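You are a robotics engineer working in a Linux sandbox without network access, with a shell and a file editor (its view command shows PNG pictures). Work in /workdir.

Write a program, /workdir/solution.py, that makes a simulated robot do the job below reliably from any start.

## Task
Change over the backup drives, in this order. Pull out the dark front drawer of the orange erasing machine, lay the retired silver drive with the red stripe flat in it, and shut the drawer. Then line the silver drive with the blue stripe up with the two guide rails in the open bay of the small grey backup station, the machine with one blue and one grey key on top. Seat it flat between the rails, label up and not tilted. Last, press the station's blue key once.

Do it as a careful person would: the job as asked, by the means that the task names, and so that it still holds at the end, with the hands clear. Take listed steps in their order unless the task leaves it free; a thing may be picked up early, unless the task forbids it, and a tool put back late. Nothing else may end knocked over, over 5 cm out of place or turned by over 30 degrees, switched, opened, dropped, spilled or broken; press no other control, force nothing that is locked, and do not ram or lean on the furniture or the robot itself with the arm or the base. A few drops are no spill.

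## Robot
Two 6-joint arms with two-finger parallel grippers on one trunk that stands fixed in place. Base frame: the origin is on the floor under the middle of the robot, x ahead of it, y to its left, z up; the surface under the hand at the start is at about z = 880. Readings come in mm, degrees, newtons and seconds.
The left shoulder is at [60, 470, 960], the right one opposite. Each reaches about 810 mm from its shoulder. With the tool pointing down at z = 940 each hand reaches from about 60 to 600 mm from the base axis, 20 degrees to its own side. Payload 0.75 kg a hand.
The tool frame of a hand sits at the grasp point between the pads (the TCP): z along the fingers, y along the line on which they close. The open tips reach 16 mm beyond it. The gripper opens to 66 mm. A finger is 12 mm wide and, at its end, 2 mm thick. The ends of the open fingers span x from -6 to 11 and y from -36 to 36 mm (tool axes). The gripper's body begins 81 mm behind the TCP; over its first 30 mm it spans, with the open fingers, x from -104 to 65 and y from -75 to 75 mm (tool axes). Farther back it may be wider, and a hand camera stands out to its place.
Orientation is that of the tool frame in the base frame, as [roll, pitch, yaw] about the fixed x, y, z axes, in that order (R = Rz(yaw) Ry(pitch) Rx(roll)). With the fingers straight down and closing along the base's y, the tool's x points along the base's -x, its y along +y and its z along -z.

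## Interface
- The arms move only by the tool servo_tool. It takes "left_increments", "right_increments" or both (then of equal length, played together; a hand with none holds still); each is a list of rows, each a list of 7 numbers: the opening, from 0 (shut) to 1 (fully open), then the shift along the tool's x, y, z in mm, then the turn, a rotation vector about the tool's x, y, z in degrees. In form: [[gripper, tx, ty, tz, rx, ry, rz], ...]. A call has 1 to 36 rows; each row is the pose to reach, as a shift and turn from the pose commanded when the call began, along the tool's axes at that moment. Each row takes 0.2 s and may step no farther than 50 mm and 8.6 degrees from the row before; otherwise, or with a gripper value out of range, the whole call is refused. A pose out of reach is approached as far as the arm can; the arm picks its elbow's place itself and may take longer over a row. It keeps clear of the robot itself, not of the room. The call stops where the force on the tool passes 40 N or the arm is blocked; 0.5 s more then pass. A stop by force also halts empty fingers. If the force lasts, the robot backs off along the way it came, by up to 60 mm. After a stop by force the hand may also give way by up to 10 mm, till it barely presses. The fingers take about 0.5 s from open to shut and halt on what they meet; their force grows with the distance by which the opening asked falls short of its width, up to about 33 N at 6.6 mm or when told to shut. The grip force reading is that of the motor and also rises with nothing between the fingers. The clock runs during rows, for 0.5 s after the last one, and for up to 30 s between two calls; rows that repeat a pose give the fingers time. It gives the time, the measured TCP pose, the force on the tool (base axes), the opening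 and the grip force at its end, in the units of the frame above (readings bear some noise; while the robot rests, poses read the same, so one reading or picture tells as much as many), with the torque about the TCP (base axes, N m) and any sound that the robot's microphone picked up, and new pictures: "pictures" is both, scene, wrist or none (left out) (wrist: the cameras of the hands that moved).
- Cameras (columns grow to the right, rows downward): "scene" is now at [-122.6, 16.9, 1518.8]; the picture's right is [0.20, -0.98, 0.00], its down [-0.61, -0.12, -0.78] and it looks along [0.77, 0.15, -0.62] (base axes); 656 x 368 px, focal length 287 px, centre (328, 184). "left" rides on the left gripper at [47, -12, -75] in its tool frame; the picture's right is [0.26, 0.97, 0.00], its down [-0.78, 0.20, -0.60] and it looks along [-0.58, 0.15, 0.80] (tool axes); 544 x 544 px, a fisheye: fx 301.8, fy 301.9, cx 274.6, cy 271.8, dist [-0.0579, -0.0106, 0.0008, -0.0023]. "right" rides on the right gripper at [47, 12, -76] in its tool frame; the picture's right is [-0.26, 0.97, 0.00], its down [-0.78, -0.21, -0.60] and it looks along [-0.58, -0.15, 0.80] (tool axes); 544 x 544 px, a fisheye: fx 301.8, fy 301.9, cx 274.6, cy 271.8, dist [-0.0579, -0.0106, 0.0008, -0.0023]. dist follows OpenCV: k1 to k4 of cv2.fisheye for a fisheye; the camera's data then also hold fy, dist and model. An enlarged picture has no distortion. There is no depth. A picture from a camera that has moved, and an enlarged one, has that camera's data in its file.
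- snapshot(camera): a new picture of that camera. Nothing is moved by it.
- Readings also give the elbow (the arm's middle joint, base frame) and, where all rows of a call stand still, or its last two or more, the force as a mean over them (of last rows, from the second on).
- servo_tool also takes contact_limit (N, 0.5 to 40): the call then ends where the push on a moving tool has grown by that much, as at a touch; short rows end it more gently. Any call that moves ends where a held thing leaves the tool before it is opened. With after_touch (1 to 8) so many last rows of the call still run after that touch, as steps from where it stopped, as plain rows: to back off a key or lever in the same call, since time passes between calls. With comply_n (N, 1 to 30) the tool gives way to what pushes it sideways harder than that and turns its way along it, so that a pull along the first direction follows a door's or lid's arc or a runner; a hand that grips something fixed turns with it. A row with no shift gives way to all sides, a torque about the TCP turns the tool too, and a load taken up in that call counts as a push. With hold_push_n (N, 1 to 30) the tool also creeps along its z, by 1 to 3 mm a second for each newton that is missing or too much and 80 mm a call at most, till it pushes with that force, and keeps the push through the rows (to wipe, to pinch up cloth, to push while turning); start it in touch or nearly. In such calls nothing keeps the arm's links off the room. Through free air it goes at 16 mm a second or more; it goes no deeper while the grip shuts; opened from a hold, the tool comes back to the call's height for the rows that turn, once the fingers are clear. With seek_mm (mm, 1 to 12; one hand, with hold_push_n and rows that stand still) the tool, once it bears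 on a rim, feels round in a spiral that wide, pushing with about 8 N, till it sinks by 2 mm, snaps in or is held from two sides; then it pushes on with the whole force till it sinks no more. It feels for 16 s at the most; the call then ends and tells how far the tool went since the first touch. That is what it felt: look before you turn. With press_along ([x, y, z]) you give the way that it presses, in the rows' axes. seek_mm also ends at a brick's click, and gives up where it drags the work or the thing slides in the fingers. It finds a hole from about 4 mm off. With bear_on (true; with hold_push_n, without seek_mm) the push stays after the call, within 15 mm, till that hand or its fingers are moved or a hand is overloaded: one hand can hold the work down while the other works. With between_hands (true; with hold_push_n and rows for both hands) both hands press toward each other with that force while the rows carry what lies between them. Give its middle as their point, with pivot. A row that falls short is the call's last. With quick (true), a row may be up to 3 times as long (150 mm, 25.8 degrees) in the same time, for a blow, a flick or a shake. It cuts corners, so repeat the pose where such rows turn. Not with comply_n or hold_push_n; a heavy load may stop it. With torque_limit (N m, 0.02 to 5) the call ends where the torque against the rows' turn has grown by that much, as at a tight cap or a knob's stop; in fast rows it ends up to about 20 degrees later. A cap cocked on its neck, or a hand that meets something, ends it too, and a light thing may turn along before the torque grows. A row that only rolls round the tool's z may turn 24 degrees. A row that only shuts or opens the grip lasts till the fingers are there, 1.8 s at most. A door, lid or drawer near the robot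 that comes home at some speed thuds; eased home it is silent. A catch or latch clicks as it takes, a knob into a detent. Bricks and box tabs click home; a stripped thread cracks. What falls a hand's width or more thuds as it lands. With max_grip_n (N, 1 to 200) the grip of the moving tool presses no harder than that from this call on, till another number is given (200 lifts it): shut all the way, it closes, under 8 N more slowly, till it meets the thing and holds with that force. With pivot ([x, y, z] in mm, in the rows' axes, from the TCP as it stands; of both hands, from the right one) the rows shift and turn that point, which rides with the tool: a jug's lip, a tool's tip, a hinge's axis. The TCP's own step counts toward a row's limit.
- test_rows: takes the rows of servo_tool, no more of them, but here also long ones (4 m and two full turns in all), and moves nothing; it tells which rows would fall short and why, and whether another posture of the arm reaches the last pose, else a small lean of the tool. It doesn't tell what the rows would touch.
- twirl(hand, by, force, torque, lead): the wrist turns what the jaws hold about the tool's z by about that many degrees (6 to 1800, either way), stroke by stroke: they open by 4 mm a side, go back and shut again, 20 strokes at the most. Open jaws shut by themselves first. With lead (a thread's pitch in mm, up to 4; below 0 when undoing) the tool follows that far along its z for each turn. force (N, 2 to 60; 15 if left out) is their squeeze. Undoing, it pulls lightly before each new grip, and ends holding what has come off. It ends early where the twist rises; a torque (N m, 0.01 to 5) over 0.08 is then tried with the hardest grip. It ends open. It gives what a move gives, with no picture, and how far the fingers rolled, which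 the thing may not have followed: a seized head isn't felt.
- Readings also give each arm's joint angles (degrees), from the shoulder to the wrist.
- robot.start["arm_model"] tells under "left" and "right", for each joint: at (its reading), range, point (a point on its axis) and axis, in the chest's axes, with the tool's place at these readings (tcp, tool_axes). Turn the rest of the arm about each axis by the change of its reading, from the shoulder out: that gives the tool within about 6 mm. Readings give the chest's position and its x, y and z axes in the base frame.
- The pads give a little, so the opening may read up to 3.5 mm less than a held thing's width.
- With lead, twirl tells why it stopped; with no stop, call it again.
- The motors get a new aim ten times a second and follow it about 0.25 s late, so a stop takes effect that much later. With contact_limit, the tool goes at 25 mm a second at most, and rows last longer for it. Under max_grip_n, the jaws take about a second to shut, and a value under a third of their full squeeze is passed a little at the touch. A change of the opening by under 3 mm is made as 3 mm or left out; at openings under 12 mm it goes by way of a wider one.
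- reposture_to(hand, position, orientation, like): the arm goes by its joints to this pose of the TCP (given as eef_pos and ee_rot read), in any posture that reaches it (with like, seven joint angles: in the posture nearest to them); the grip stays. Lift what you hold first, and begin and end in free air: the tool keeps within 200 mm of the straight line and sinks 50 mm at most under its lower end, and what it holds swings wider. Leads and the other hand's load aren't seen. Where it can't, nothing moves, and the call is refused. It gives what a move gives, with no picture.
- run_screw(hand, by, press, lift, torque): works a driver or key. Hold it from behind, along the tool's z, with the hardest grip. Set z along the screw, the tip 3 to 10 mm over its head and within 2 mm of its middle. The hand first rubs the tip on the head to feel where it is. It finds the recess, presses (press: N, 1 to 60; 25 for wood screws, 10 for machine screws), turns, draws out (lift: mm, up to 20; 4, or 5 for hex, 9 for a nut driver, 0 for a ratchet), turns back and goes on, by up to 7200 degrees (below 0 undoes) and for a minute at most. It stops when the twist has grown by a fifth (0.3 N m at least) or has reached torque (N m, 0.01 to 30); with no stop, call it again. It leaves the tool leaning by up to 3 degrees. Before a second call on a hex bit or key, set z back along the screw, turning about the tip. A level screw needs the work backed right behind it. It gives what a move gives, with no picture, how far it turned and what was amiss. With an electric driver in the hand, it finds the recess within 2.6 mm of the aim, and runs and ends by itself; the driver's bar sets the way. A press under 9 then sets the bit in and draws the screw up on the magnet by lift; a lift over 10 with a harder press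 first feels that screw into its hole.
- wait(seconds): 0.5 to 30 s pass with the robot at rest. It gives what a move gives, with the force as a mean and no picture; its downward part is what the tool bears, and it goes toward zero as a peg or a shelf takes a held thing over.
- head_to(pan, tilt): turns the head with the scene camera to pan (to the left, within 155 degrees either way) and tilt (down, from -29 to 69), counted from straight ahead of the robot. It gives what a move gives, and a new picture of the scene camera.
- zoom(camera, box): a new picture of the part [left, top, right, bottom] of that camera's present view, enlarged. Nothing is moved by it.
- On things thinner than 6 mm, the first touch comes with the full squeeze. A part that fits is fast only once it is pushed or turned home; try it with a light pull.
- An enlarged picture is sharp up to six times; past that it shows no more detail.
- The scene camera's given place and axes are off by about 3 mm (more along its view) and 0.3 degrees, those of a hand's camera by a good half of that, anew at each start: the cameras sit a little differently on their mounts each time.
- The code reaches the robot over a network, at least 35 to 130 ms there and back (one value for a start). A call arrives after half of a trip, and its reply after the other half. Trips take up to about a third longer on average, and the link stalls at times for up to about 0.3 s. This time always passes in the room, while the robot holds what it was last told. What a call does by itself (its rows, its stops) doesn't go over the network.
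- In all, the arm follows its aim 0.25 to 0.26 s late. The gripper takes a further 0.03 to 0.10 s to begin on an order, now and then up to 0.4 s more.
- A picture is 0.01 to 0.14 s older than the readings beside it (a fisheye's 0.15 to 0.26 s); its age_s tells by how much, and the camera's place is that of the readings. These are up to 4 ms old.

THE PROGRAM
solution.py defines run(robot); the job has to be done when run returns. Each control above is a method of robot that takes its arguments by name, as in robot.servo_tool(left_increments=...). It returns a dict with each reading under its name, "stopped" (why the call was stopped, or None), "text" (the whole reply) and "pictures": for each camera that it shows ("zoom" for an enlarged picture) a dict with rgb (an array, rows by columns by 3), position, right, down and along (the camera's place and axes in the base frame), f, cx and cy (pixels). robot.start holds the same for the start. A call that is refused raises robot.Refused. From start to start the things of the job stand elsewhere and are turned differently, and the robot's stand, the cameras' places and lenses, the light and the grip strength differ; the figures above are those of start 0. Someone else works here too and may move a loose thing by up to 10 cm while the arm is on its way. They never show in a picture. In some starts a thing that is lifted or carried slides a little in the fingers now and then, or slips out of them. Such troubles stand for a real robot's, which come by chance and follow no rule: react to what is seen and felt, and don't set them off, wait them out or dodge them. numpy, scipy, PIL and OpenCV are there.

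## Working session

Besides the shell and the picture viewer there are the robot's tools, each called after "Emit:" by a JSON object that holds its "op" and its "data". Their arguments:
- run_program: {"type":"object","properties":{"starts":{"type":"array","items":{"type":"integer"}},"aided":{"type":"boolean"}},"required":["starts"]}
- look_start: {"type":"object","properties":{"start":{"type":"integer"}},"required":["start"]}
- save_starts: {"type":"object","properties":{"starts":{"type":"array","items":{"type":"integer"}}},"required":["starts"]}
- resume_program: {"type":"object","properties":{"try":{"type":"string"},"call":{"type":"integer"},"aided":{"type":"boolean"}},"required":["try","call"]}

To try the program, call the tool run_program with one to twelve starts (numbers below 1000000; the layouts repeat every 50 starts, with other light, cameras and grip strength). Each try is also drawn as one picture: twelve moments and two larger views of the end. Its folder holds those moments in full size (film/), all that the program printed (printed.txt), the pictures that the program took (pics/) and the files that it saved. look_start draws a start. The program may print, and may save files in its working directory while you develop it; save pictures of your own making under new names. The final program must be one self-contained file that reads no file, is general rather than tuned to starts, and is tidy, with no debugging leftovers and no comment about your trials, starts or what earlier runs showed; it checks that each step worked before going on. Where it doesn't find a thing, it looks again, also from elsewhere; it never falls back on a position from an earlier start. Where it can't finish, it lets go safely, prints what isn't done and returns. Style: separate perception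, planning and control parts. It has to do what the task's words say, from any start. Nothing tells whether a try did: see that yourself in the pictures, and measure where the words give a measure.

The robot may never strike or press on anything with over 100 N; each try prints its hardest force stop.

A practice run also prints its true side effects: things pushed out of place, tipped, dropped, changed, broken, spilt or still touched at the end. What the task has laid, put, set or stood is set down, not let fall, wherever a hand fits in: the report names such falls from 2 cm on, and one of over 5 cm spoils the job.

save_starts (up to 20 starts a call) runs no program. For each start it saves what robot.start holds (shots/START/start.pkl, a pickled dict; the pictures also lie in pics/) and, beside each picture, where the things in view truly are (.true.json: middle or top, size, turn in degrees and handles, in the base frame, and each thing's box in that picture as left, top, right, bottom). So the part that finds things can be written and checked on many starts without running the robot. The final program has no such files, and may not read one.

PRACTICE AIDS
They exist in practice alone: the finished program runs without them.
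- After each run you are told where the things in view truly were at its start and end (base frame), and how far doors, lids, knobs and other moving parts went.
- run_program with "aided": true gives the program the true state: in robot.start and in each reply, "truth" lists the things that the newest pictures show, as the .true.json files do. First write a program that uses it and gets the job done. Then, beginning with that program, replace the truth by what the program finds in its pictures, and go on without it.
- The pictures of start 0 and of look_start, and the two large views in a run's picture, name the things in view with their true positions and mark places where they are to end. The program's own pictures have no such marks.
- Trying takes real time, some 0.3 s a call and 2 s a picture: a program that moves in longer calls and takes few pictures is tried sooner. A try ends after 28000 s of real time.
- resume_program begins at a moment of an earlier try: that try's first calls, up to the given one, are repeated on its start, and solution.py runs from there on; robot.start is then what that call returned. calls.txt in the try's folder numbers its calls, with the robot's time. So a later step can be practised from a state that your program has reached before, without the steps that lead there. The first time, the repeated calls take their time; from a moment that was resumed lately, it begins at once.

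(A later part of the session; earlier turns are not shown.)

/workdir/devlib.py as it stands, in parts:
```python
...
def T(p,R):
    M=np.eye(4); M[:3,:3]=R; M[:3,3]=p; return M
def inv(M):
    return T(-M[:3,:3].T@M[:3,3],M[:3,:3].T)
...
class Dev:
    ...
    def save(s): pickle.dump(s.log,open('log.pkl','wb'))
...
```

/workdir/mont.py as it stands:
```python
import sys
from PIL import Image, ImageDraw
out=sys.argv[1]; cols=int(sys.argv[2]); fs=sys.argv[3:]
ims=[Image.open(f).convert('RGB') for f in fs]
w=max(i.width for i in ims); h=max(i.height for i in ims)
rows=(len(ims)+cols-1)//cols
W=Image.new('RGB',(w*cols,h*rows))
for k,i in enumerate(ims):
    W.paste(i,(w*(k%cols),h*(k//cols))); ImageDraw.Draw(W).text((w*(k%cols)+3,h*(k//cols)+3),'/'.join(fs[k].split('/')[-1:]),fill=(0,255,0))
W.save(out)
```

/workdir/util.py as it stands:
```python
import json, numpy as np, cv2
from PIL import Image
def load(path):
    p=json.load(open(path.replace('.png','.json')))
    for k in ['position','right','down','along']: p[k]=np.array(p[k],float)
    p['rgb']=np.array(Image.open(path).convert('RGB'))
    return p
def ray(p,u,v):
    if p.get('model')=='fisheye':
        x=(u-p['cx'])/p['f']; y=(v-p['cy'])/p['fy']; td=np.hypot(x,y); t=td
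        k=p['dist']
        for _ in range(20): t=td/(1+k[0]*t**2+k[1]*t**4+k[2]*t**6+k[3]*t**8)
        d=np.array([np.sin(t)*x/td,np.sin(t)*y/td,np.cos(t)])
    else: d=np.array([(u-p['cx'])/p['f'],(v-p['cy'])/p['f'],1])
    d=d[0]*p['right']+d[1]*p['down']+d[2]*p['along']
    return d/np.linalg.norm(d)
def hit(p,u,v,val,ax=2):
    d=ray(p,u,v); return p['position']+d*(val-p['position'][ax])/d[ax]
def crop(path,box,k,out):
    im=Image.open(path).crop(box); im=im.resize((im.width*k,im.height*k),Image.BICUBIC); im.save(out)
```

View /workdir/tmp/m.png

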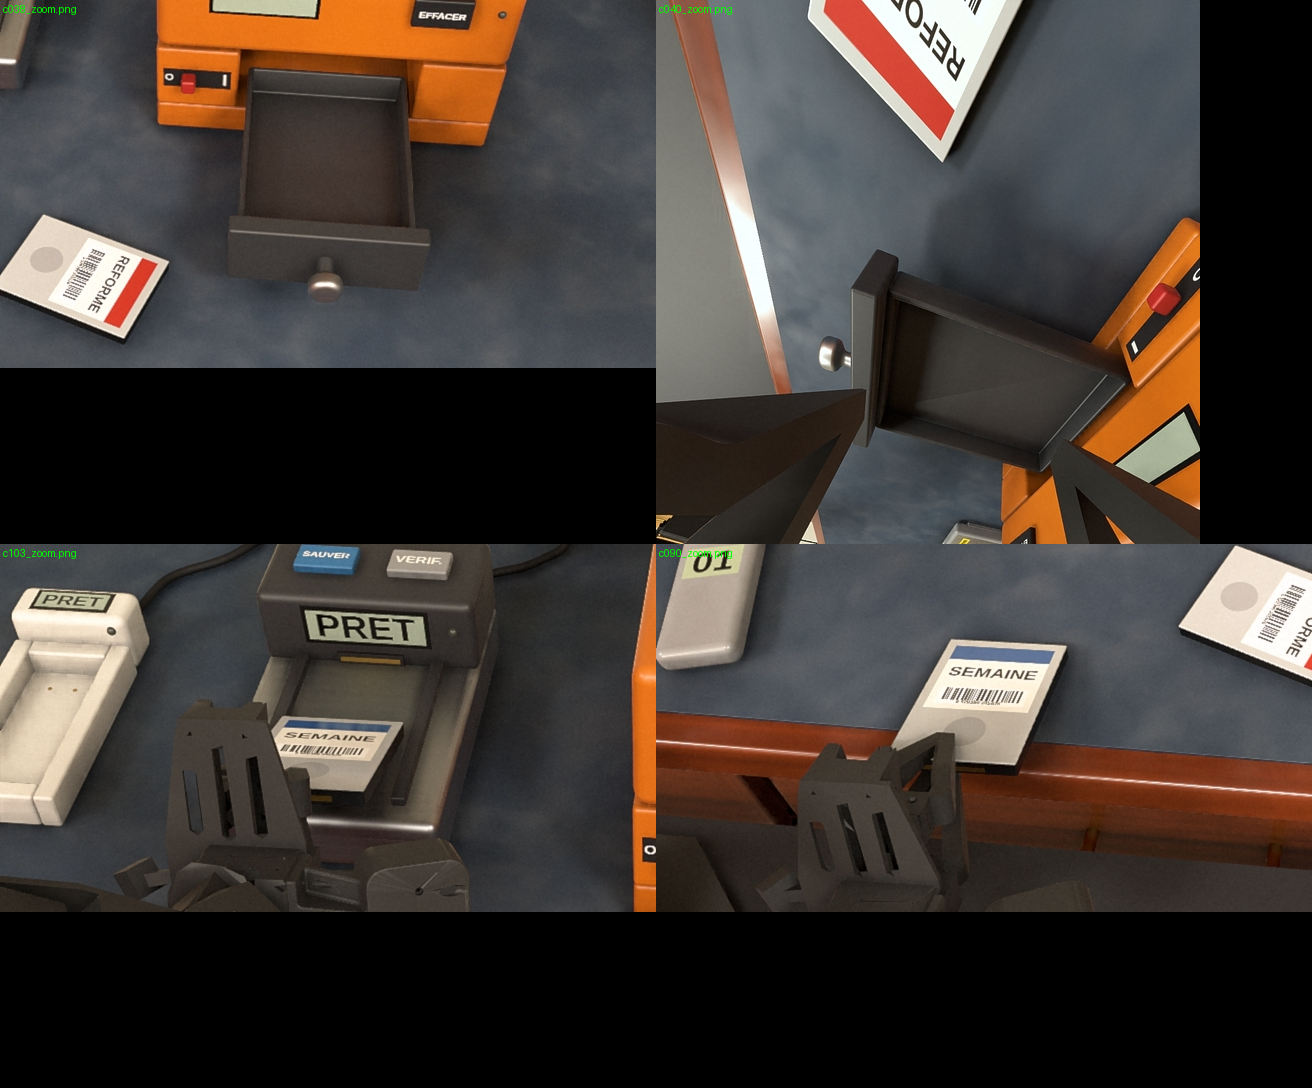

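View /workdir/tmp/m2.png

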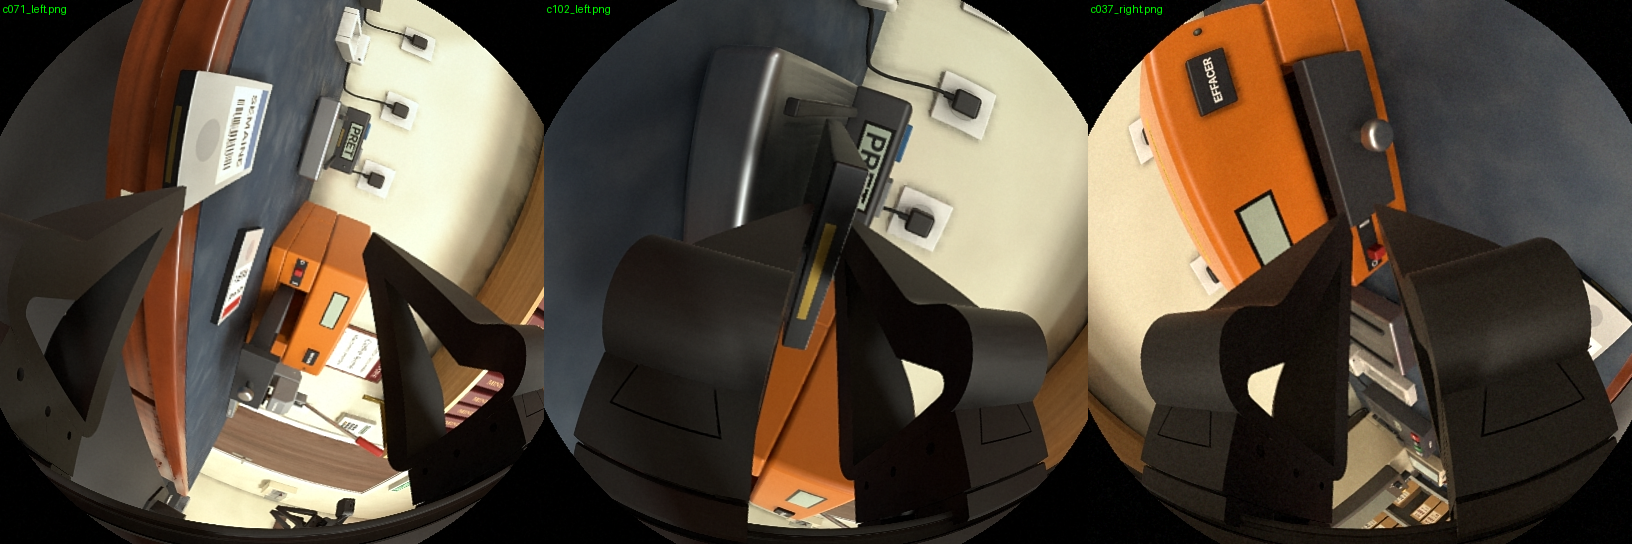

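```bash
mkdir -p /workdir/src; cd /workdir; cat > src/a_geometry.py <<'EOF'
"""Change over the backup drives.

A drive is wider than the gripper opens, so it is first turned and slid on the desk until one
end overhangs the front edge, and then taken by its faces. The file has four parts: geometry,
perception (pictures to poses), planning (poses to hand paths) and control (arms and the job).
Lengths are in mm and angles in degrees; poses are 4 x 4 matrices in the base frame.
"""
from collections import namedtuple
from itertools import combinations, product

import cv2
import numpy as np
from scipy.ndimage import map_coordinates
from scipy.spatial.transform import Rotation

# ======================================================================================
# Geometry
# ======================================================================================

DESK_Z = 880.0

# Drive frame: middle of the label face, x from the striped end to the connector end.
DRIVE_LENGTH, DRIVE_WIDTH, DRIVE_HEIGHT = 100.0, 70.0, 9.5
DRIVE_Z = DESK_Z + DRIVE_HEIGHT

# Station frame: middle of the bay's floor, x into the bay.
DECK_Z = DESK_Z + 40.0
DECK_FRONT = -87.0
BLUE_KEY = (88.0, 28.0, 50.0)

# Eraser frame: middle of the foot of the front face, x into the machine.
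KNOB = (-36.0, 0.0, 56.0)
PANEL_FRONT = -16.0
DRAWER_TRAVEL = 145.0
TRAY_FLOOR = 39.0

# Desk frame: on the top's front edge, x across the desk. The inlay begins behind a wooden rim.
RIM_WIDTH = 18.0

FINGERTIP = 16.0


def turn(rotation_vector):
    return Rotation.from_rotvec(rotation_vector, degrees=True).as_matrix()


def turn_vector(rotation):
    return Rotation.from_matrix(rotation).as_rotvec(degrees=True)


def frame(position=(0, 0, 0), rotation=np.eye(3)):
    pose = np.eye(4)
    pose[:3, :3], pose[:3, 3] = rotation, position
    return pose


def level(x, y, z, yaw=0.0):
    return frame((x, y, z), turn((0, 0, yaw)))


def inverse(pose):
    return frame(-pose[:3, :3].T @ pose[:3, 3], pose[:3, :3].T)


def place(pose, points):
    return np.asarray(points, float) @ pose[:3, :3].T + pose[:3, 3]


def shifted(pose, shift):
    return frame(pose[:3, 3] + shift, pose[:3, :3])


def yaw_of(pose):
    return np.degrees(np.arctan2(pose[1, 0], pose[0, 0]))


def wrap(angle, period=360.0):
    return (angle + period / 2) % period - period / 2


def aim(yaw, dip, roll=0.0):
    """Tool rotation: fingers head along yaw, dip below level; at roll 0 they close sideways."""
    fingers_down = np.diag([-1.0, 1.0, -1.0])
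    return turn((0, 0, yaw)) @ turn((0, dip - 90, 0)) @ fingers_down @ turn((0, 0, roll))


def motions(steps):
    """Poses from rows of (shift, rotation vector)."""
    steps = np.atleast_2d(steps)
    poses = np.tile(np.eye(4), (len(steps), 1, 1))
    poses[:, :3, :3], poses[:, :3, 3] = turn(steps[:, 3:]), steps[:, :3]
    return poses


EOF
cat > src/b_perception.py <<'EOF'
# ======================================================================================
# Perception
# ======================================================================================

LIGHT, WARMTH = 0, 1
CHANNELS = np.array([[0.3, 0.59, 0.11], [0.6, 0.0, -0.6]], np.float32)
FIXED = 1e-3

# A part of a thing: a box (or flat patch) that is higher (+1) or lower (-1) than its
# surroundings in one colour channel.
Part = namedtuple("Part", "x y z channel sign")
Edges = namedtuple("Edges", "points directions channels")
Match = namedtuple("Match", "pose quality seen")

STRIPE = Part((-44.4, -32.2), (-29.7, 29.7), (0, 0), LIGHT, -1)
DRIVE = (Part((-50, 50), (-35, 35), (0, 0), LIGHT, 1), STRIPE)
STATION = (
    Part((-70, 55.5), (37.6, 45), (0, 6), LIGHT, -1),
    Part((-70, 55.5), (-45, -37.6), (0, 6), LIGHT, -1),
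    Part((55, 55), (-35.5, 35.5), (15, 35.5), LIGHT, 1),
    Part((52.5, 55.5), (-18.5, 18.5), (0.5, 3.5), WARMTH, 1),
    Part((77, 99), (10, 46), (45, 50), WARMTH, -1),
    Part((77, 99), (-46, -10), (45, 50), LIGHT, 1),
)
ERASER = (
    Part((-1, -1), (13.5, 85), (124, 146), LIGHT, 1),
    Part((-1, -1), (10.5, 88), (121, 149), WARMTH, -1),
    Part((-5, 0), (-90, -50), (124, 146), WARMTH, -1),
    Part((-1, 0), (70, 119), (49, 66), WARMTH, -1),
)
PANEL = (Part((PANEL_FRONT, -1), (-62, 62), (34, 82), WARMTH, -1),)


class View:
    """A picture with its camera. For a hand camera, also the hand's pose and finger gap."""

    def __init__(self, picture, hand=None, gap=0.0):
        self.rgb = np.asarray(picture["rgb"], np.float32)
        self.eye = np.asarray(picture["position"], float)
        self.axes = np.array([picture[key] for key in ("right", "down", "along")], float)
        self.focal = np.array([picture["f"], picture.get("fy", picture["f"])])
        self.centre = np.array([picture["cx"], picture["cy"]]) - 0.5
        self.size = np.array(self.rgb.shape[1::-1])
        self.fisheye = picture["dist"] if picture.get("model") == "fisheye" else None
        self.hand, self.gap = hand, gap
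        self._slopes = {}

    def project(self, points):
        rays = (np.asarray(points, float) - self.eye) @ self.axes.T
        if self.fisheye is None:
            scale = 1 / np.maximum(rays[..., 2], 1e-6)
        else:
            radius = np.hypot(rays[..., 0], rays[..., 1]) + 1e-9
            angle = np.minimum(np.arctan2(radius, rays[..., 2]), 1.3)
            scale = angle * np.polyval([*self.fisheye[::-1], 1], angle ** 2) / radius
        return self.centre + self.focal * rays[..., :2] * scale[..., None]

    def inside(self, pixels):
        inside = np.all((pixels > 1) & (pixels < self.size - 2), axis=-1)
        if self.fisheye is not None:
            inside &= np.linalg.norm((pixels - self.centre) / self.focal, axis=-1) < 0.95
        return inside

    def behind_fingers(self, points):
        hidden = np.zeros(len(points), bool)
        if self.hand is not None:
            eye, points = place(inverse(self.hand), self.eye), place(inverse(self.hand), points)
            for flank in (-6.0, 3.0, 11.0):
                share = (eye[0] - flank) / np.maximum(eye[0] - points[:, 0], 1e-6)
                _, y, z = (eye + share[:, None] * (points - eye)).T
                out = np.abs(y) - self.gap / 2
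                behind_tip = FINGERTIP + 3 - z
                hidden |= (share < 1) & (behind_tip > 0) & (out > -3) & (out < 4 + 0.8 * behind_tip)
        return hidden

    def colours(self, points):
        """RGB at the given places; zero outside the picture."""
        pixels = np.moveaxis(self.project(points)[..., ::-1], -1, 0)
        return np.stack([map_coordinates(self.rgb[..., c], pixels, order=1) for c in range(3)], -1)

    def slopes(self, blur):
        """Gradients as [channel, row, column, direction], scaled to read a step's height."""
        if blur not in self._slopes:
            smooth = cv2.GaussianBlur(self.rgb @ CHANNELS.T, (0, 0), blur)
            gradient = np.stack(np.gradient(smooth, axis=(1, 0)), -1) * 2.5 * np.hypot(blur, 1)
            self._slopes[blur] = np.moveaxis(gradient, 2, 0)
        return self._slopes[blur]


def silhouette(parts, eye, spacing):
    """Points on the parts' outlines as seen from eye, directed with the high side on one hand."""
    points, directions, channels = [], [], []
    for part in parts:
        bounds = np.array(part[:3], float)
        for (a, b), ends in product(combinations(range(3), 2), product((0, 1), repeat=2)):
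            facing = [(eye[k] > bounds[k, end]) == bool(end) for k, end in zip((a, b), ends)]
            c = 3 - a - b
            count = int(np.ceil(np.ptp(bounds[c]) / spacing))
            if facing[0] == facing[1] or count == 0:
                continue
            line = np.empty((count, 3))
            line[:, a], line[:, b] = bounds[a, ends[0]], bounds[b, ends[1]]
            line[:, c] = bounds[c, 0] + np.ptp(bounds[c]) * (np.arange(count) + 0.5) / count
            inward = np.cross(np.eye(3)[c], line[0] - eye) @ (bounds.mean(1) - line[0])
            points.append(line)
            directions.append(np.tile(np.eye(3)[c] * np.sign(inward) * part.sign, (count, 1)))
            channels += [part.channel] * count
    return Edges(np.vstack(points), np.vstack(directions), np.array(channels))


def project_edges(view, edges, poses):
    """Pixels and uphill normals of the edge points, for one pose or a stack of poses."""
    rotations = np.swapaxes(poses[..., :3, :3], -1, -2)
    points = edges.points @ rotations + poses[..., None, :3, 3]
    pixels = view.project(points)
    along = view.project(points + edges.directions @ rotations) - pixels
    along /= np.linalg.norm(along, axis=-1, keepdims=True) + 1e-9
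    return pixels, along[..., ::-1] * (1, -1)


def rank(view, parts, poses, blur):
    """How well the picture's gradients agree with the parts at each of many poses."""
    edges = silhouette(parts, place(inverse(poses[len(poses) // 2]), view.eye), 8.0)
    scores = []
    for batch in np.array_split(poses, len(poses) // 2000 + 1):
        pixels, normals = project_edges(view, edges, batch)
        column, row = np.moveaxis(np.clip(np.rint(pixels), 0, view.size - 1).astype(int), -1, 0)
        slope = view.slopes(blur)[edges.channels, row, column]
        across = (slope * normals).sum(-1)
        agreement = across * np.abs(across) / ((slope ** 2).sum(-1) + 15.0 ** 2)
        scores.append((agreement * view.inside(pixels)).mean(-1))
    return np.concatenate(scores)


def trace_edges(view, edges, pose, reach):
    """For each edge point: is it in view, was an edge found along its normal, and how far off."""
    pixels, normals = project_edges(view, edges, pose)
    steps = np.arange(-reach, reach + 0.1, 0.5)
    probes = pixels[:, None] + steps[:, None] * normals[:, None]
    index = [np.broadcast_to(edges.channels[:, None], probes.shape[:2]), probes[..., 1], probes[..., 0]]
    slope = np.stack([map_coordinates(view.slopes(0.8)[..., k], index, order=1) for k in (0, 1)], -1)
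    across = (slope * normals[:, None]).sum(-1)
    across[across < 0.8 * np.linalg.norm(slope, axis=-1)] *= 0.2
    peak = np.clip(across.argmax(1), 1, len(steps) - 2)
    before, top, after = (across[np.arange(len(peak)), peak + k] for k in (-1, 0, 1))
    fine = np.clip(0.5 * (before - after) / np.minimum(before - 2 * top + after, -1e-6), -1, 1)
    visible = view.inside(pixels) & ~view.behind_fingers(place(pose, edges.points))
    return visible, visible & (top > 7), steps[peak] + 0.5 * fine


def match(view, parts, guess, spread, axes=None, sweep=(), blur=2.5):
    """Fit the parts' outlines to the picture.

    spread is the guess's uncertainty (3 shifts, 3 turns) in the frame axes, by default the
    guess itself. sweep lists (component, range, step) to be searched on a grid beforehand.
    """
    axes = guess if axes is None else axes

    def poses(states):
        return axes @ motions(states) @ inverse(axes) @ guess

    state = np.zeros(6)
    if sweep:
        grids = [np.arange(-span, span + step / 2, step) for _, span, step in sweep]
        states = np.zeros((np.prod([len(grid) for grid in grids]), 6))
        states[:, [k for k, _, _ in sweep]] = list(product(*grids))
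        state = states[rank(view, parts, poses(states), blur).argmax()]
    stiffness = 1 / np.square(spread)
    for reach in (3 * blur, 2 * blur, 3, 2, 2):
        pose = poses(state)[0]
        edges = silhouette(parts, place(inverse(pose), view.eye), 2.5)
        visible, found, offsets = trace_edges(view, edges, pose, reach)
        pixels, normals = project_edges(view, edges, pose)
        nudged, _ = project_edges(view, edges, poses(state + 0.01 * np.eye(6)))
        jacobian = ((nudged - pixels) * normals).sum(-1).T / 0.01
        change = np.zeros(6)
        for scale in reach * np.array([1, 0.5, 0.3, 0.2, 0.2]):
            misses = offsets - jacobian @ change
            weighted = jacobian.T * (found * 0.4 / (1 + (misses / scale) ** 2) ** 2)
            change = np.linalg.solve(weighted @ jacobian + np.diag(stiffness),
                                     weighted @ offsets - stiffness * state)
        state = state + change
    hits = np.sum(found & (np.abs(offsets - jacobian @ change) < 1.0))
    return Match(poses(state)[0], hits / max(visible.sum(), 1), hits / len(visible))


EOF
cat > t_hand.py <<'EOF'
import pickle,sys,time
exec(open('src/a_geometry.py').read()+open('src/b_perception.py').read())
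from util import load
np.set_printoptions(precision=1,suppress=True,linewidth=170)
def rpy(a): return Rotation.from_euler('xyz',a,degrees=True).as_matrix()
def overlay(view,items,k=2):
    im=cv2.resize(np.clip(view.rgb,0,255).astype('uint8')[...,::-1],None,fx=k,fy=k,interpolation=cv2.INTER_CUBIC)
    for parts,pose in items:
        e=silhouette(parts,place(inverse(pose),view.eye),2.5); px,n=project_edges(view,e,pose); v,f,o=trace_edges(view,e,pose,2)
        for p,a,b,c in zip(px,v,f,o): cv2.circle(im,tuple(int(round(16*(k*(x+.5)-.5))) for x in np.clip(p,-99,2000)),18,(255,0,0) if not a else (0,255,0) if b and abs(c)<1 else (0,0,255),-1,cv2.LINE_AA,4)
    return im
if __name__=='__main__':
  for run in sys.argv[1:]:
    G=pickle.load(open(f'runs/{run}/tags.pkl','rb')); L={l[0]:l for l in pickle.load(open(f'runs/{run}/log.pkl','rb'))}
    def thing(name,n):
        for k in sorted(L,key=lambda k:abs(k-n-.4)):
            for t in L[k][3].get('truth',[]):
                if t['name']==name: return t
    print(run)
    for tag,(n,c) in G['tags'].items():
        if tag in('scene','desk'): continue
        if tag in('zb','Lb0','Lb1','Lb2','Lh','zr','Lr','Rh','Rr'):
            t=thing('retired drive' if tag in('zr','Lr','Rh','Rr') else 'weekly backup drive',n); parts=DRIVE; M=level(*t['centre'][:2],DRIVE_Z,t['yaw']-90)
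        elif tag in('zs','Lsh','Ls','Lk'): parts=STATION; M=level(*thing('backup station bay',n)['top'])
        else: b=thing('backup station bay',n)['top']; parts=ERASER+PANEL; M=level(b[0]-112,b[1]-300,880)
        p=load(f'runs/{run}/c{n:03d}_{c}.png'); t0=time.time()
        if c=='zoom':
            v=View(p); m=match(v,parts,M,(50,50,FIXED,FIXED,FIXED,10),sweep=((0,12,2),(1,12,2),(5,4,2)))
            print(f'  {tag:4s}',m.pose[:3,3]-M[:3,3],round(yaw_of(inverse(M)@m.pose),1),'q %.2f %.2f'%m[1:])
        else:
            r=L[n-1][3]; H=frame(r[c+'_eef_pos'],rpy(r[c+'_ee_rot'])); v=View(p,H,r[c+'_finger_gap'])
            m=match(v,parts,M,(6,6,6,2,2,5),H,((0,18,3),(1,18,3),(2,10,5),(5,8,2)))
            Ht=M@inverse(m.pose)@H
            print(f'  {tag:4s}',Ht[:3,3]-H[:3,3],'tool rot',turn_vector(H[:3,:3].T@Ht[:3,:3]),'q %.2f %.2f'%m[1:],'%.1fs'%(time.time()-t0),np.round(r[c+'_joint angles']).astype(int)[[0,1,3,4,5,6]])
        cv2.imwrite(f'tmp/o_{run}_{tag}.png',overlay(v,[(parts,m.pose)],2 if c=='zoom' else 1.5))
EOF
python t_hand.py 011_start7 011_start2
```

```text
011_start7
  zb   [-2.3  1.5  0. ] 0.0 q 1.00 1.00
  zr   [-2.1  1.3 -0. ] 0.5 q 1.00 1.00
  zs   [-0.7  2.9 -0. ] 0.2 q 0.67 0.67
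  zd   [-0.6  1.7  0. ] -0.3 q 0.71 0.71
  Lb0  [7.3 7.2 3.4] tool rot [-4.3 -2.   4.9] q 0.97 0.78 0.2s [ 52  -5 113   0  71  52]
  Lb1  [ 7.5  4.5 -2.1] tool rot [ 2.2 -4.8  5.4] q 1.00 1.00 0.2s [ 51   3 106   0  71 141]
  Lb2  [ 6.4  8.3 -2.3] tool rot [-1.9  5.1  4.3] q 1.00 0.96 0.1s [ 44  -3 114   0  70 -46]
  Lr   [ 4.4  7.7 -6.6] tool rot [-2.6  1.7  7.4] q 0.97 0.73 0.1s [ 64   3 109  -6  43  12]
  Lh   [-0.6 -9.   8.3] tool rot [-3.9 -4.6 -4.2] q 0.40 0.40 0.1s [111   6 133 -64  91  54]
  Lsh  [ -1.6 -13.1  -2.1] tool rot [ 2.  -4.1 -0.5] q 0.17 0.17 0.3s [  53   12  123 -106   54   45]
  Ls   [ 3.7 -0.4 -5.1] tool rot [-1.5 -0.1  6.9] q 0.78 0.31 0.3s [ 35  11  98 -17  34  26]
  Lk   [ -0.6  -7.4 -10.5] tool rot [-0.3  2.6  6.8] q 0.63 0.39 0.3s [21 23 78  5 34 -7]
  Rk   [-11.2   9.3  -0.1] tool rot [-2.6 -1.5 -1.7] q 0.75 0.50 0.3s [ 68  16 105 -66  57 106]
  Rt   [-6.  11.2  2.2] tool rot [ 0.5 -3.  -0.9] q 0.63 0.38 0.4s [ 66  11  94 -47  64  -6]
  Rh   [-6.9  9.2 -3.7] tool rot [-0.5 -2.8 -0.8] q 0.96 0.96 0.2s [101  45  69 -72  94  24]
  Rr   [-8.4  9.   3.8] tool rot [ 0.5 -2.4 -1.3] q 1.00 0.72 0.2s [ 70  18  91 -12  43  22]
011_start2
  zb   [ 2.7 -0.8 -0. ] 0.2 q 0.75 0.75
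  zr   [ 2.8 -0.5 -0. ] -0.5 q 1.00 1.00
  zs   [ 2.3 -0.6 -0. ] 0.0 q 0.72 0.72
  zd   [ 3.3 -0.4 -0. ] -0.3 q 0.69 0.69
  Lb0  [-2.9 -5.9  4.7] tool rot [ 0.8 -0.5 -0.7] q 0.97 0.97 0.2s [53 14 90  0 75 53]
  Lb1  [-1.7 -5.   2.9] tool rot [0.5 1.  0.1] q 0.99 0.89 0.2s [ 53  22  79   0  79 142]
  Lb2  [-2.4 -4.1  3.5] tool rot [-0.3 -1.3 -0.8] q 0.98 0.79 0.2s [ 48  15  91   0  75 -42]
  Lr   [-4.2 -2.7  4. ] tool rot [-0.1 -1.3 -1.3] q 0.97 0.72 0.2s [55 17 89  0 49  0]
  Lh   [-3.4 -2.4 -5.1] tool rot [ 1.4 -0.1 -0.7] q 0.94 0.94 0.2s [ 98  16 118 -73  85  45]
  Lsh  [-8.1  0.2 -5.4] tool rot [ 0.6 -0.5 -1.2] q 0.63 0.53 0.5s [  52   23  106 -102   51   38]
  Ls   [-2.7 -2.   5.2] tool rot [ 0.5 -0.8 -0.8] q 0.82 0.43 0.4s [ 36  23  79 -16  41  25]
  Lk   [-0.9  1.1  3.9] tool rot [ 0.8 -1.1 -1.3] q 0.58 0.41 0.4s [24 38 52  1 45 -1]
  Rk   [0.9 1.4 9.8] tool rot [-1.5 -0.6 -0.9] q 0.65 0.45 0.4s [ 58  13 110 -70  48 104]
  Rt   [5.7 5.3 2.1] tool rot [ 0.  -0.5  0.7] q 0.61 0.30 0.4s [ 56   7  99 -46  56 -13]
  Rh   [2.3 5.  6.9] tool rot [-0.2 -1.5  0.6] q 0.82 0.82 0.2s [ 96  37  84 -74  87  30]
  Rr   [ 1.8  2.1 -0.2] tool rot [ 1.1 -0.1 -0.9] q 1.00 0.56 0.2s [57 19 90 -3 43  4]
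```

```bash
cd /workdir; python - <<'EOF'
import cv2,numpy as np
a=cv2.imread('tmp/o_011_start2_zs.png')[60:680,380:940]; b=cv2.imread('tmp/o_011_start2_zd.png')[20:480,240:1120]
c=cv2.imread('tmp/o_011_start2_Ls.png')[:420]; d=cv2.imread('tmp/o_011_start2_Rk.png')[150:620]
W=np.zeros((1100,1640,3),'uint8'); W[:620,:560]=a; W[:460,600:600+880]=b; W[630:1050,:816]=c; W[630:1100,820:1636]=d
cv2.imwrite('tmp/m.png',W)
EOF
```

```text
(no output)
```

View /workdir/tmp/m.png

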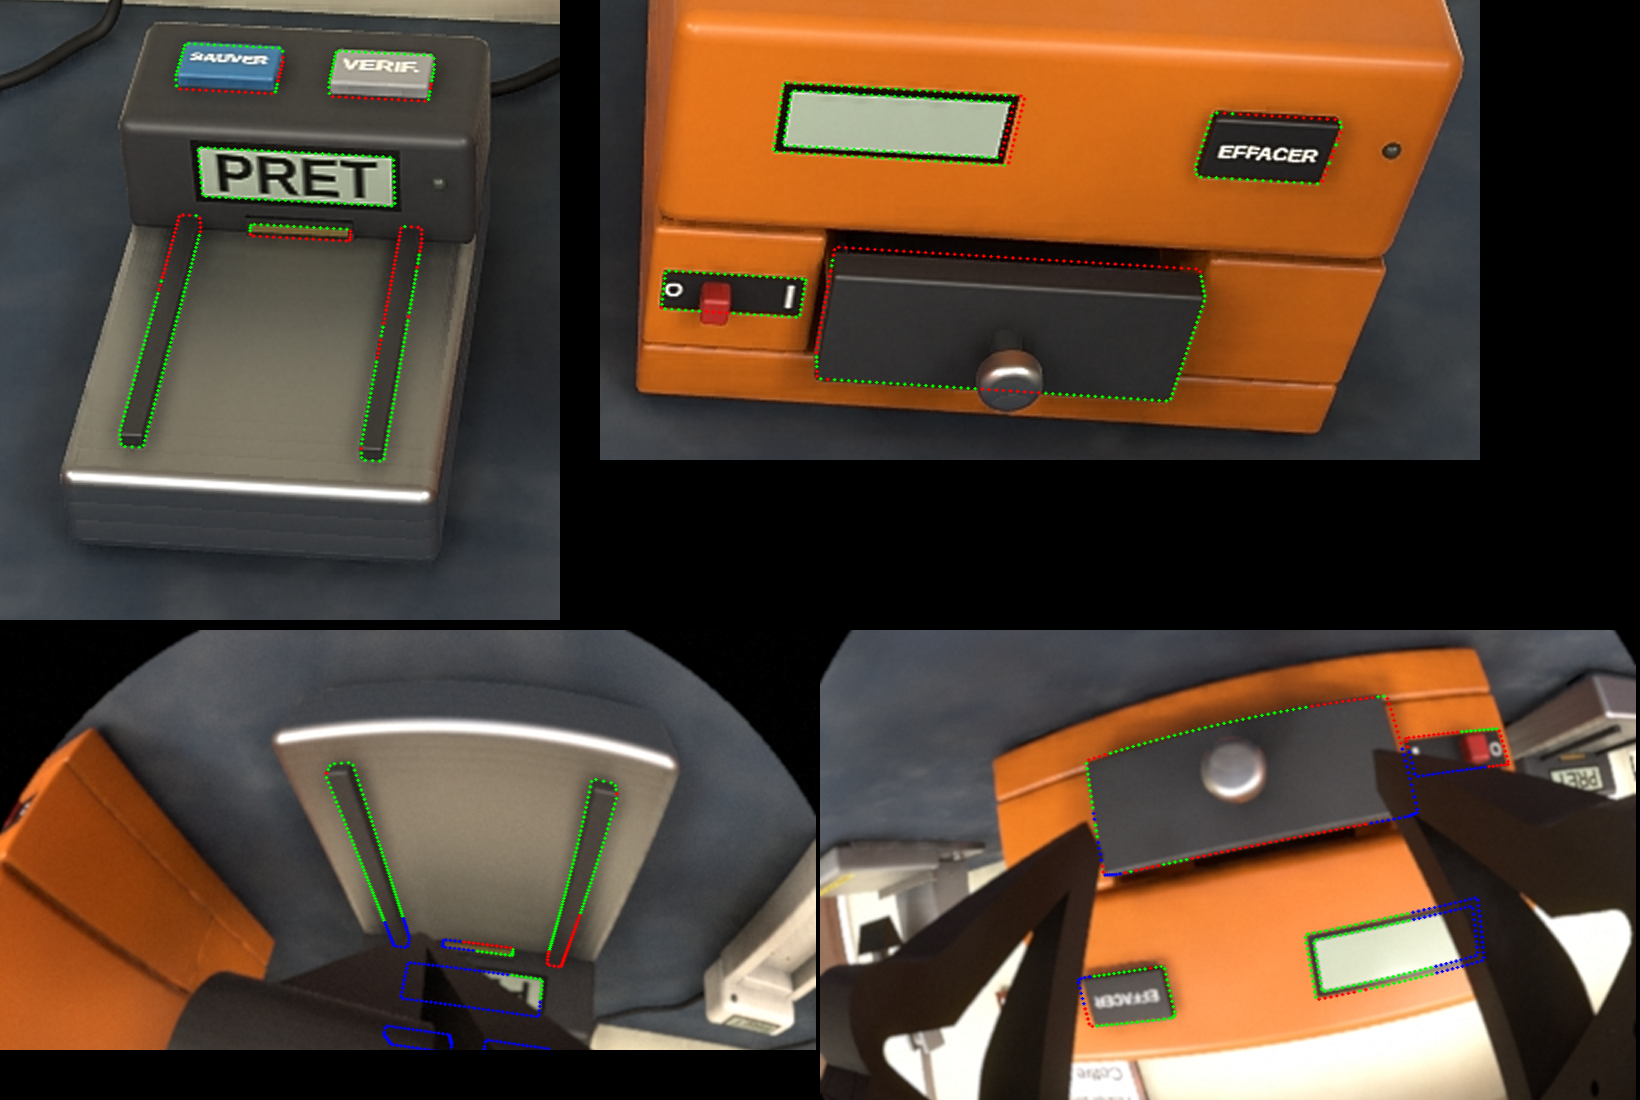

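```bash
cd /workdir; python - <<'EOF'
s=open('src/b_perception.py').read()
i=s.index('def match(')
s=s[:i]+'''def match(view, parts, guess, spread, axes=None):
    """Fit the parts' outlines to the picture, first by a random search, then edge by edge.

    spread is the guess's uncertainty in the frame axes (by default the guess itself): three
    shifts and three turns, as standard deviations or as a covariance matrix.
    """
    axes = guess if axes is None else axes
    covariance = np.diag(np.square(spread)) if np.ndim(spread) == 1 else spread
    stiffness, root = np.linalg.inv(covariance), np.linalg.cholesky(covariance)

    def poses(states):
        return axes @ motions(states) @ inverse(axes) @ guess

    random = np.random.default_rng(0)
    states = np.zeros((1, 6))
    for scatter, count, blur in ((1.4, 9000, 4), (0.4, 4000, 4), (0.2, 3000, 2.5), (0.08, 2000, 2.5)):
        parents = states[random.integers(len(states), size=count)]
        states = np.vstack([states, parents + scatter * random.normal(size=(count, 6)) @ root.T])
        scores = rank(view, parts, poses(states), blur) - 0.002 * (states @ stiffness * states).sum(1)
        states = states[np.argsort(-scores)[:count // 100]]
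    state = states[0]
    for reach in (6, 4, 3, 2, 2):
        pose = poses(state)[0]
        edges = silhouette(parts, place(inverse(pose), view.eye), 2.5)
        visible, found, offsets = trace_edges(view, edges, pose, reach)
        pixels, normals = project_edges(view, edges, pose)
        nudged, _ = project_edges(view, edges, poses(state + 0.01 * np.eye(6)))
        jacobian = ((nudged - pixels) * normals).sum(-1).T / 0.01
        change = np.zeros(6)
        for scale in reach * np.array([1, 0.7, 0.5, 0.4, 0.4]):
            misses = offsets - jacobian @ change
            weighted = jacobian.T * (found * 0.5 / (1 + (misses / scale) ** 2) ** 2)
            change = np.linalg.solve(weighted @ jacobian + stiffness, weighted @ offsets - stiffness @ state)
        state = state + change
    hits = np.sum(found & (np.abs(offsets - jacobian @ change) < 1.0))
    return Match(poses(state)[0], hits / max(visible.sum(), 1), hits / len(visible))


'''
s=s.replace("poses[len(poses) // 2]","poses[0]")
s=s.replace("Part((-70, 55.5), (37.6, 45)","Part((-70, 30), (37.6, 45)").replace("Part((-70, 55.5), (-45, -37.6)","Part((-70, 30), (-45, -37.6)")
s=s.replace("ERASER = (\n","ERASER = (\n    Part((0, 260), (-125, 125), (0, 170), WARMTH, 1),\n")
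open('src/b_perception.py','w').write(s)
s=open('t_hand.py').read()
s=s.replace("(50,50,FIXED,FIXED,FIXED,10),sweep=((0,12,2),(1,12,2),(5,4,2)))","(6,6,FIXED,FIXED,FIXED,2))").replace("(6,6,6,2,2,5),H,((0,18,3),(1,18,3),(2,10,5),(5,8,2)))","(7,7,7,3,3,4),H)")
s=s.replace("  for run in sys.argv[1:]:","  out=[]\n  for run in sys.argv[1:]:")
s=s.replace("        cv2.imwrite(f'tmp/o_","        out.append(dict(run=run,tag=tag,cam=c,file=f'runs/{run}/c{n:03d}_{c}.png',M=M,m=tuple(m),H=None if c=='zoom' else H,gap=0 if c=='zoom' else r[c+'_finger_gap'],q=None if c=='zoom' else r[c+'_joint angles']))\n        cv2.imwrite(f'tmp/o_")
s+="  pickle.dump(out,open('tmp/fits.pkl','wb'))\n"
open('t_hand.py','w').write(s)
EOF
python t_hand.py 011_start{1,2,3,7,13,18} | grep -v '^  z' | cut -c1-75 | awk '{printf "%s%s",$0,(NR%2?" | ":"\n")}' | tr -s ' '
```

```text
011_start1 | Lb0 [-2.1 -6. 5.2] tool rot [ 0.6 -1.7 -2. ] q 1.00 1.00 0.4s [ 49 3
 Lb1 [-1.1 -4.6 0.1] tool rot [ 2. 1. -0.9] q 1.00 0.90 0.4s [ 49 11 | Lb2 [-1.4 -4.7 0.1] tool rot [-1.4 -0.2 -2.8] q 0.98 0.81 0.3s [ 43 5
 Lr [-2.5 -3.7 1.5] tool rot [-0.1 -0.9 -1.5] q 0.97 0.77 0.4s [ 63 1 | Lh [-3. -5.7 -2.8] tool rot [ 2. -1.3 -2.3] q 0.90 0.90 0.3s [109 10
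 Lsh [-18.6 -6.9 -4.9] tool rot [ 0.6 -1.6 -2. ] q 0.76 0.71 0.7s [ 54 | Ls [-2.1 -5.3 3.7] tool rot [ 0.1 -1.7 -0.4] q 0.90 0.37 0.8s [ 35 11
 Lk [-0.4 -1.2 2.7] tool rot [ 0.6 -1. -1.1] q 0.59 0.39 0.9s [21 24 7 | Rk [-2.8 3.8 3.2] tool rot [ 3.4 -1.1 0.5] q 0.42 0.29 1.4s [ 68 17
 Rt [ 2.1 0.6 -0.2] tool rot [0.3 3.3 0.9] q 0.52 0.27 2.0s [ 66 11 9 | Rh [ 7.7 -6.4 2.3] tool rot [ 0.7 0.2 -1.5] q 0.91 0.91 0.4s [100 49
 Rr [ 11.8 -41.9 -0. ] tool rot [ 1.6 1.8 -3.6] q 0.48 0.39 0.4s [ 71 | 011_start2
 Lb0 [-3.1 -5.7 4.5] tool rot [ 0.9 -0.6 -0.7] q 0.99 0.99 0.3s [53 14 9 | Lb1 [-1.7 -4.8 3.2] tool rot [ 0.5 1.2 -0. ] q 0.99 0.89 0.4s [ 53 22
 Lb2 [-2.4 -4. 3.5] tool rot [-0.3 -1.3 -0.8] q 0.98 0.79 0.4s [ 48 15 | Lr [-4.3 -2.7 3.9] tool rot [-0.2 -1.4 -1.3] q 0.97 0.72 0.4s [55 17 8
 Lh [-2.9 -2.5 -5.6] tool rot [ 1.3 -0. -0.8] q 0.93 0.93 0.4s [ 98 16 | Lsh [-10.5 -0.1 -6.9] tool rot [ 0.1 -0.4 -1.3] q 0.68 0.56 0.8s [ 52
 Ls [-2.5 -1.9 5.3] tool rot [ 0.6 -0.7 -0.9] q 0.88 0.47 0.8s [ 36 23 | Lk [-0.9 1.5 3.5] tool rot [ 1.3 -1.4 -1.2] q 0.64 0.42 0.8s [24 38 5
 Rk [-4.4 6.2 25.4] tool rot [1.5 7.4 0.3] q 0.47 0.33 1.5s [ 58 13 11 | Rt [-5.5 9.6 3.7] tool rot [1.1 0.9 1.1] q 0.58 0.32 2.1s [ 56 7 9
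 Rh [2.3 4.9 7. ] tool rot [-0.2 -1.6 0.7] q 0.82 0.82 0.4s [ 96 37 8 | Rr [-8.3 1.9 6.6] tool rot [ 8.4 -2.3 -2.4] q 0.70 0.43 0.4s [57 19 9
011_start3 | Lb0 [ 3.2 12.6 11.6] tool rot [-2.6 2.5 4.5] q 1.00 0.88 0.4s [54 9 9
 Lb1 [ 4.1 10.1 4.1] tool rot [-2.6 -2.4 5.4] q 1.00 1.00 0.4s [ 54 17 | Lb2 [ 2.6 12.9 3.4] tool rot [2.3 2.1 3.3] q 1.00 1.00 0.4s [ 48 10 9
 Lr [ 8.7 20.2 -3.5] tool rot [1.1 3.8 4.1] q 1.00 0.69 0.4s [64 14 94 - | Lh [17.9 15.2 15.9] tool rot [-0.1 2.4 3.7] q 0.90 0.83 0.4s [107 16
 Lsh [-1.1 12.8 6.7] tool rot [-3.6 3.6 3.6] q 0.76 0.53 0.9s [ 58 | Ls [ 4.4 11.1 -5.1] tool rot [-2.9 2.7 5.2] q 0.83 0.29 0.8s [ 40 17
 Lk [ 6.2 7.5 -11.7] tool rot [2.1 3.9 3.8] q 0.62 0.38 0.9s [27 28 7 | Rk [-9.9 3.2 24.5] tool rot [2.2 9.1 3.3] q 0.47 0.32 1.5s [ 65 9 11
 Rt [-9.5 7.9 1. ] tool rot [0. 0.1 4.5] q 0.62 0.34 2.2s [ 63 3 10 | Rh [ 6. -0.3 1.3] tool rot [-1.7 -0.2 3.2] q 0.90 0.90 0.3s [102 36
 Rr [-3.1 1.9 1.4] tool rot [ 1.6 -0.4 2.5] q 0.97 0.78 0.4s [ 64 11 | 011_start7
 Lb0 [7. 5.9 3.1] tool rot [-5. -2.2 4.8] q 1.00 0.80 0.4s [ 52 -5 11 | Lb1 [ 7.4 4.4 -2.2] tool rot [ 2.3 -4.9 5.4] q 1.00 1.00 0.4s [ 51 3
 Lb2 [ 6.1 8.2 -2.1] tool rot [-2.1 5.2 4.2] q 1.00 0.96 0.4s [ 44 -3 | Lr [ 4.2 7.5 -6.4] tool rot [-2.7 1.8 7.3] q 0.97 0.73 0.4s [ 64 3
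 Lh [ 4.6 -12.5 14.4] tool rot [-4. -4.6 2.1] q 0.96 0.96 0.4s [111 | Lsh [ -1.8 -17.6 12. ] tool rot [-3.9 -3.2 5. ] q 0.65 0.64 0.7s [ 53
 Ls [ 2. -3. -4.6] tool rot [-3. 0.5 8.1] q 0.87 0.34 0.8s [ 35 11 | Lk [ 0.9 -7.9 -10.8] tool rot [0.2 3.3 7. ] q 0.60 0.34 0.8s [21 23 7
 Rk [-26.1 11. 3.4] tool rot [-1.7 1.6 -1.4] q 0.57 0.39 1.6s [ 68 | Rt [-17.9 14.9 3.3] tool rot [ 1.6 -2. -0.7] q 0.57 0.33 2.0s [ 66 
 Rh [-7.1 8.9 -3.7] tool rot [-0.5 -2.9 -0.9] q 0.96 0.96 0.4s [101 45 | Rr [-8.6 9. 3.5] tool rot [ 0.6 -2.6 -1.4] q 1.00 0.72 0.4s [ 70 18
011_start13 | Lb0 [-2.8 -7.5 6.5] tool rot [-1. -4.2 1.4] q 1.00 0.97 0.3s [ 44 -4
 Lb1 [ -1.1 -10.8 3.1] tool rot [ 4.3 -1. 2. ] q 0.99 0.91 0.4s [ 45 | Lb2 [ 1.6 -3.3 3.5] tool rot [-3.3 1.1 1.2] q 1.00 0.82 0.3s [ 38 -2
 Lr [-6. -5.8 3.2] tool rot [-1.8 -1.6 3.3] q 0.98 0.87 0.4s [ 55 -4 | Lh [-10.6 -21.5 -0.2] tool rot [ 0.7 -4.8 -1.7] q 0.81 0.81 0.4s [112 
 Lsh [-20.6 -23.3 4.5] tool rot [-0.7 -5. 0.7] q 0.69 0.69 0.7s [ 48 | Ls [ -6.9 -10.9 6.4] tool rot [-0.4 -2.1 3.3] q 0.92 0.53 0.7s [ 29 
 Lk [-9.1 -8.3 1.5] tool rot [ 0.2 -1.5 3. ] q 0.63 0.43 0.7s [ 15 20 | Rk [-3.6 -7.4 6.3] tool rot [4. 4.7 1.2] q 0.47 0.31 1.3s [ 71 24 9
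 Rt [-2.4 -7.1 -2.4] tool rot [-2.5 2.3 2.7] q 0.62 0.30 1.8s [ 69 20 | Rh [ 12. -10.3 -1.4] tool rot [-2.3 2.6 -0.3] q 0.98 0.98 0.3s [100 
 Rr [ 3.7 -6.1 -2.1] tool rot [0.1 1.8 1.3] q 1.00 0.45 0.3s [ 70 30 7 | 011_start18
 Lb0 [2.4 3.9 8.6] tool rot [-2.5 0.7 0. ] q 1.00 0.87 0.4s [ 38 -2 11 | Lb1 [3.1 4.3 2.1] tool rot [-1.4 -1.9 1. ] q 1.00 0.82 0.4s [ 39 6 10
 Lb2 [0.9 2.8 1.7] tool rot [ 0.6 2. -0.8] q 0.99 0.85 0.4s [ 31 0 11 | Lr [-0. 7.2 -1.3] tool rot [-1. 2.1 0.8] q 0.97 0.75 0.4s [ 48 5
 Lh [ 7.3 -3.2 8.3] tool rot [-1.7 0.2 -0.6] q 0.91 0.91 0.4s [103 -2 | Lsh [-4.9 -1.4 3.6] tool rot [-3.7 -0.2 -0.9] q 0.70 0.62 0.7s [ 41 
 Ls [ 1.6 1.2 -2.1] tool rot [-1.8 1.6 2.1] q 0.87 0.42 0.8s [25 13 9 | Lk [-1. -2.4 -6.4] tool rot [2. 2.7 0.3] q 0.62 0.38 0.9s [ 14 30 6
 Rk [-12.4 -6.1 -10.4] tool rot [ 0.7 -3.6 -0.1] q 0.57 0.38 1.7s [ 65 | Rt [-0.1 2.2 -2.4] tool rot [-1.5 1.7 2.6] q 0.53 0.27 2.1s [ 63 24
 Rh [ 5.6 -4.4 0.4] tool rot [-2.8 0.9 -1.2] q 0.95 0.95 0.4s [ 95 50 | Rr [ 1.3 -2. 1.6] tool rot [-0.5 0.1 -0.5] q 0.83 0.66 0.4s [63 34 6
```

```bash
cd /workdir; python mont.py tmp/m.png 2 tmp/o_011_start18_Rk.png tmp/o_011_start3_Rt.png tmp/o_011_start2_Rr.png tmp/o_011_start1_Lsh.png; python -c "
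from PIL import Image
i=Image.open('tmp/m.png'); i.resize((1400,1400),Image.LANCZOS).save('tmp/m.png')"
```

```text
(no output)
```

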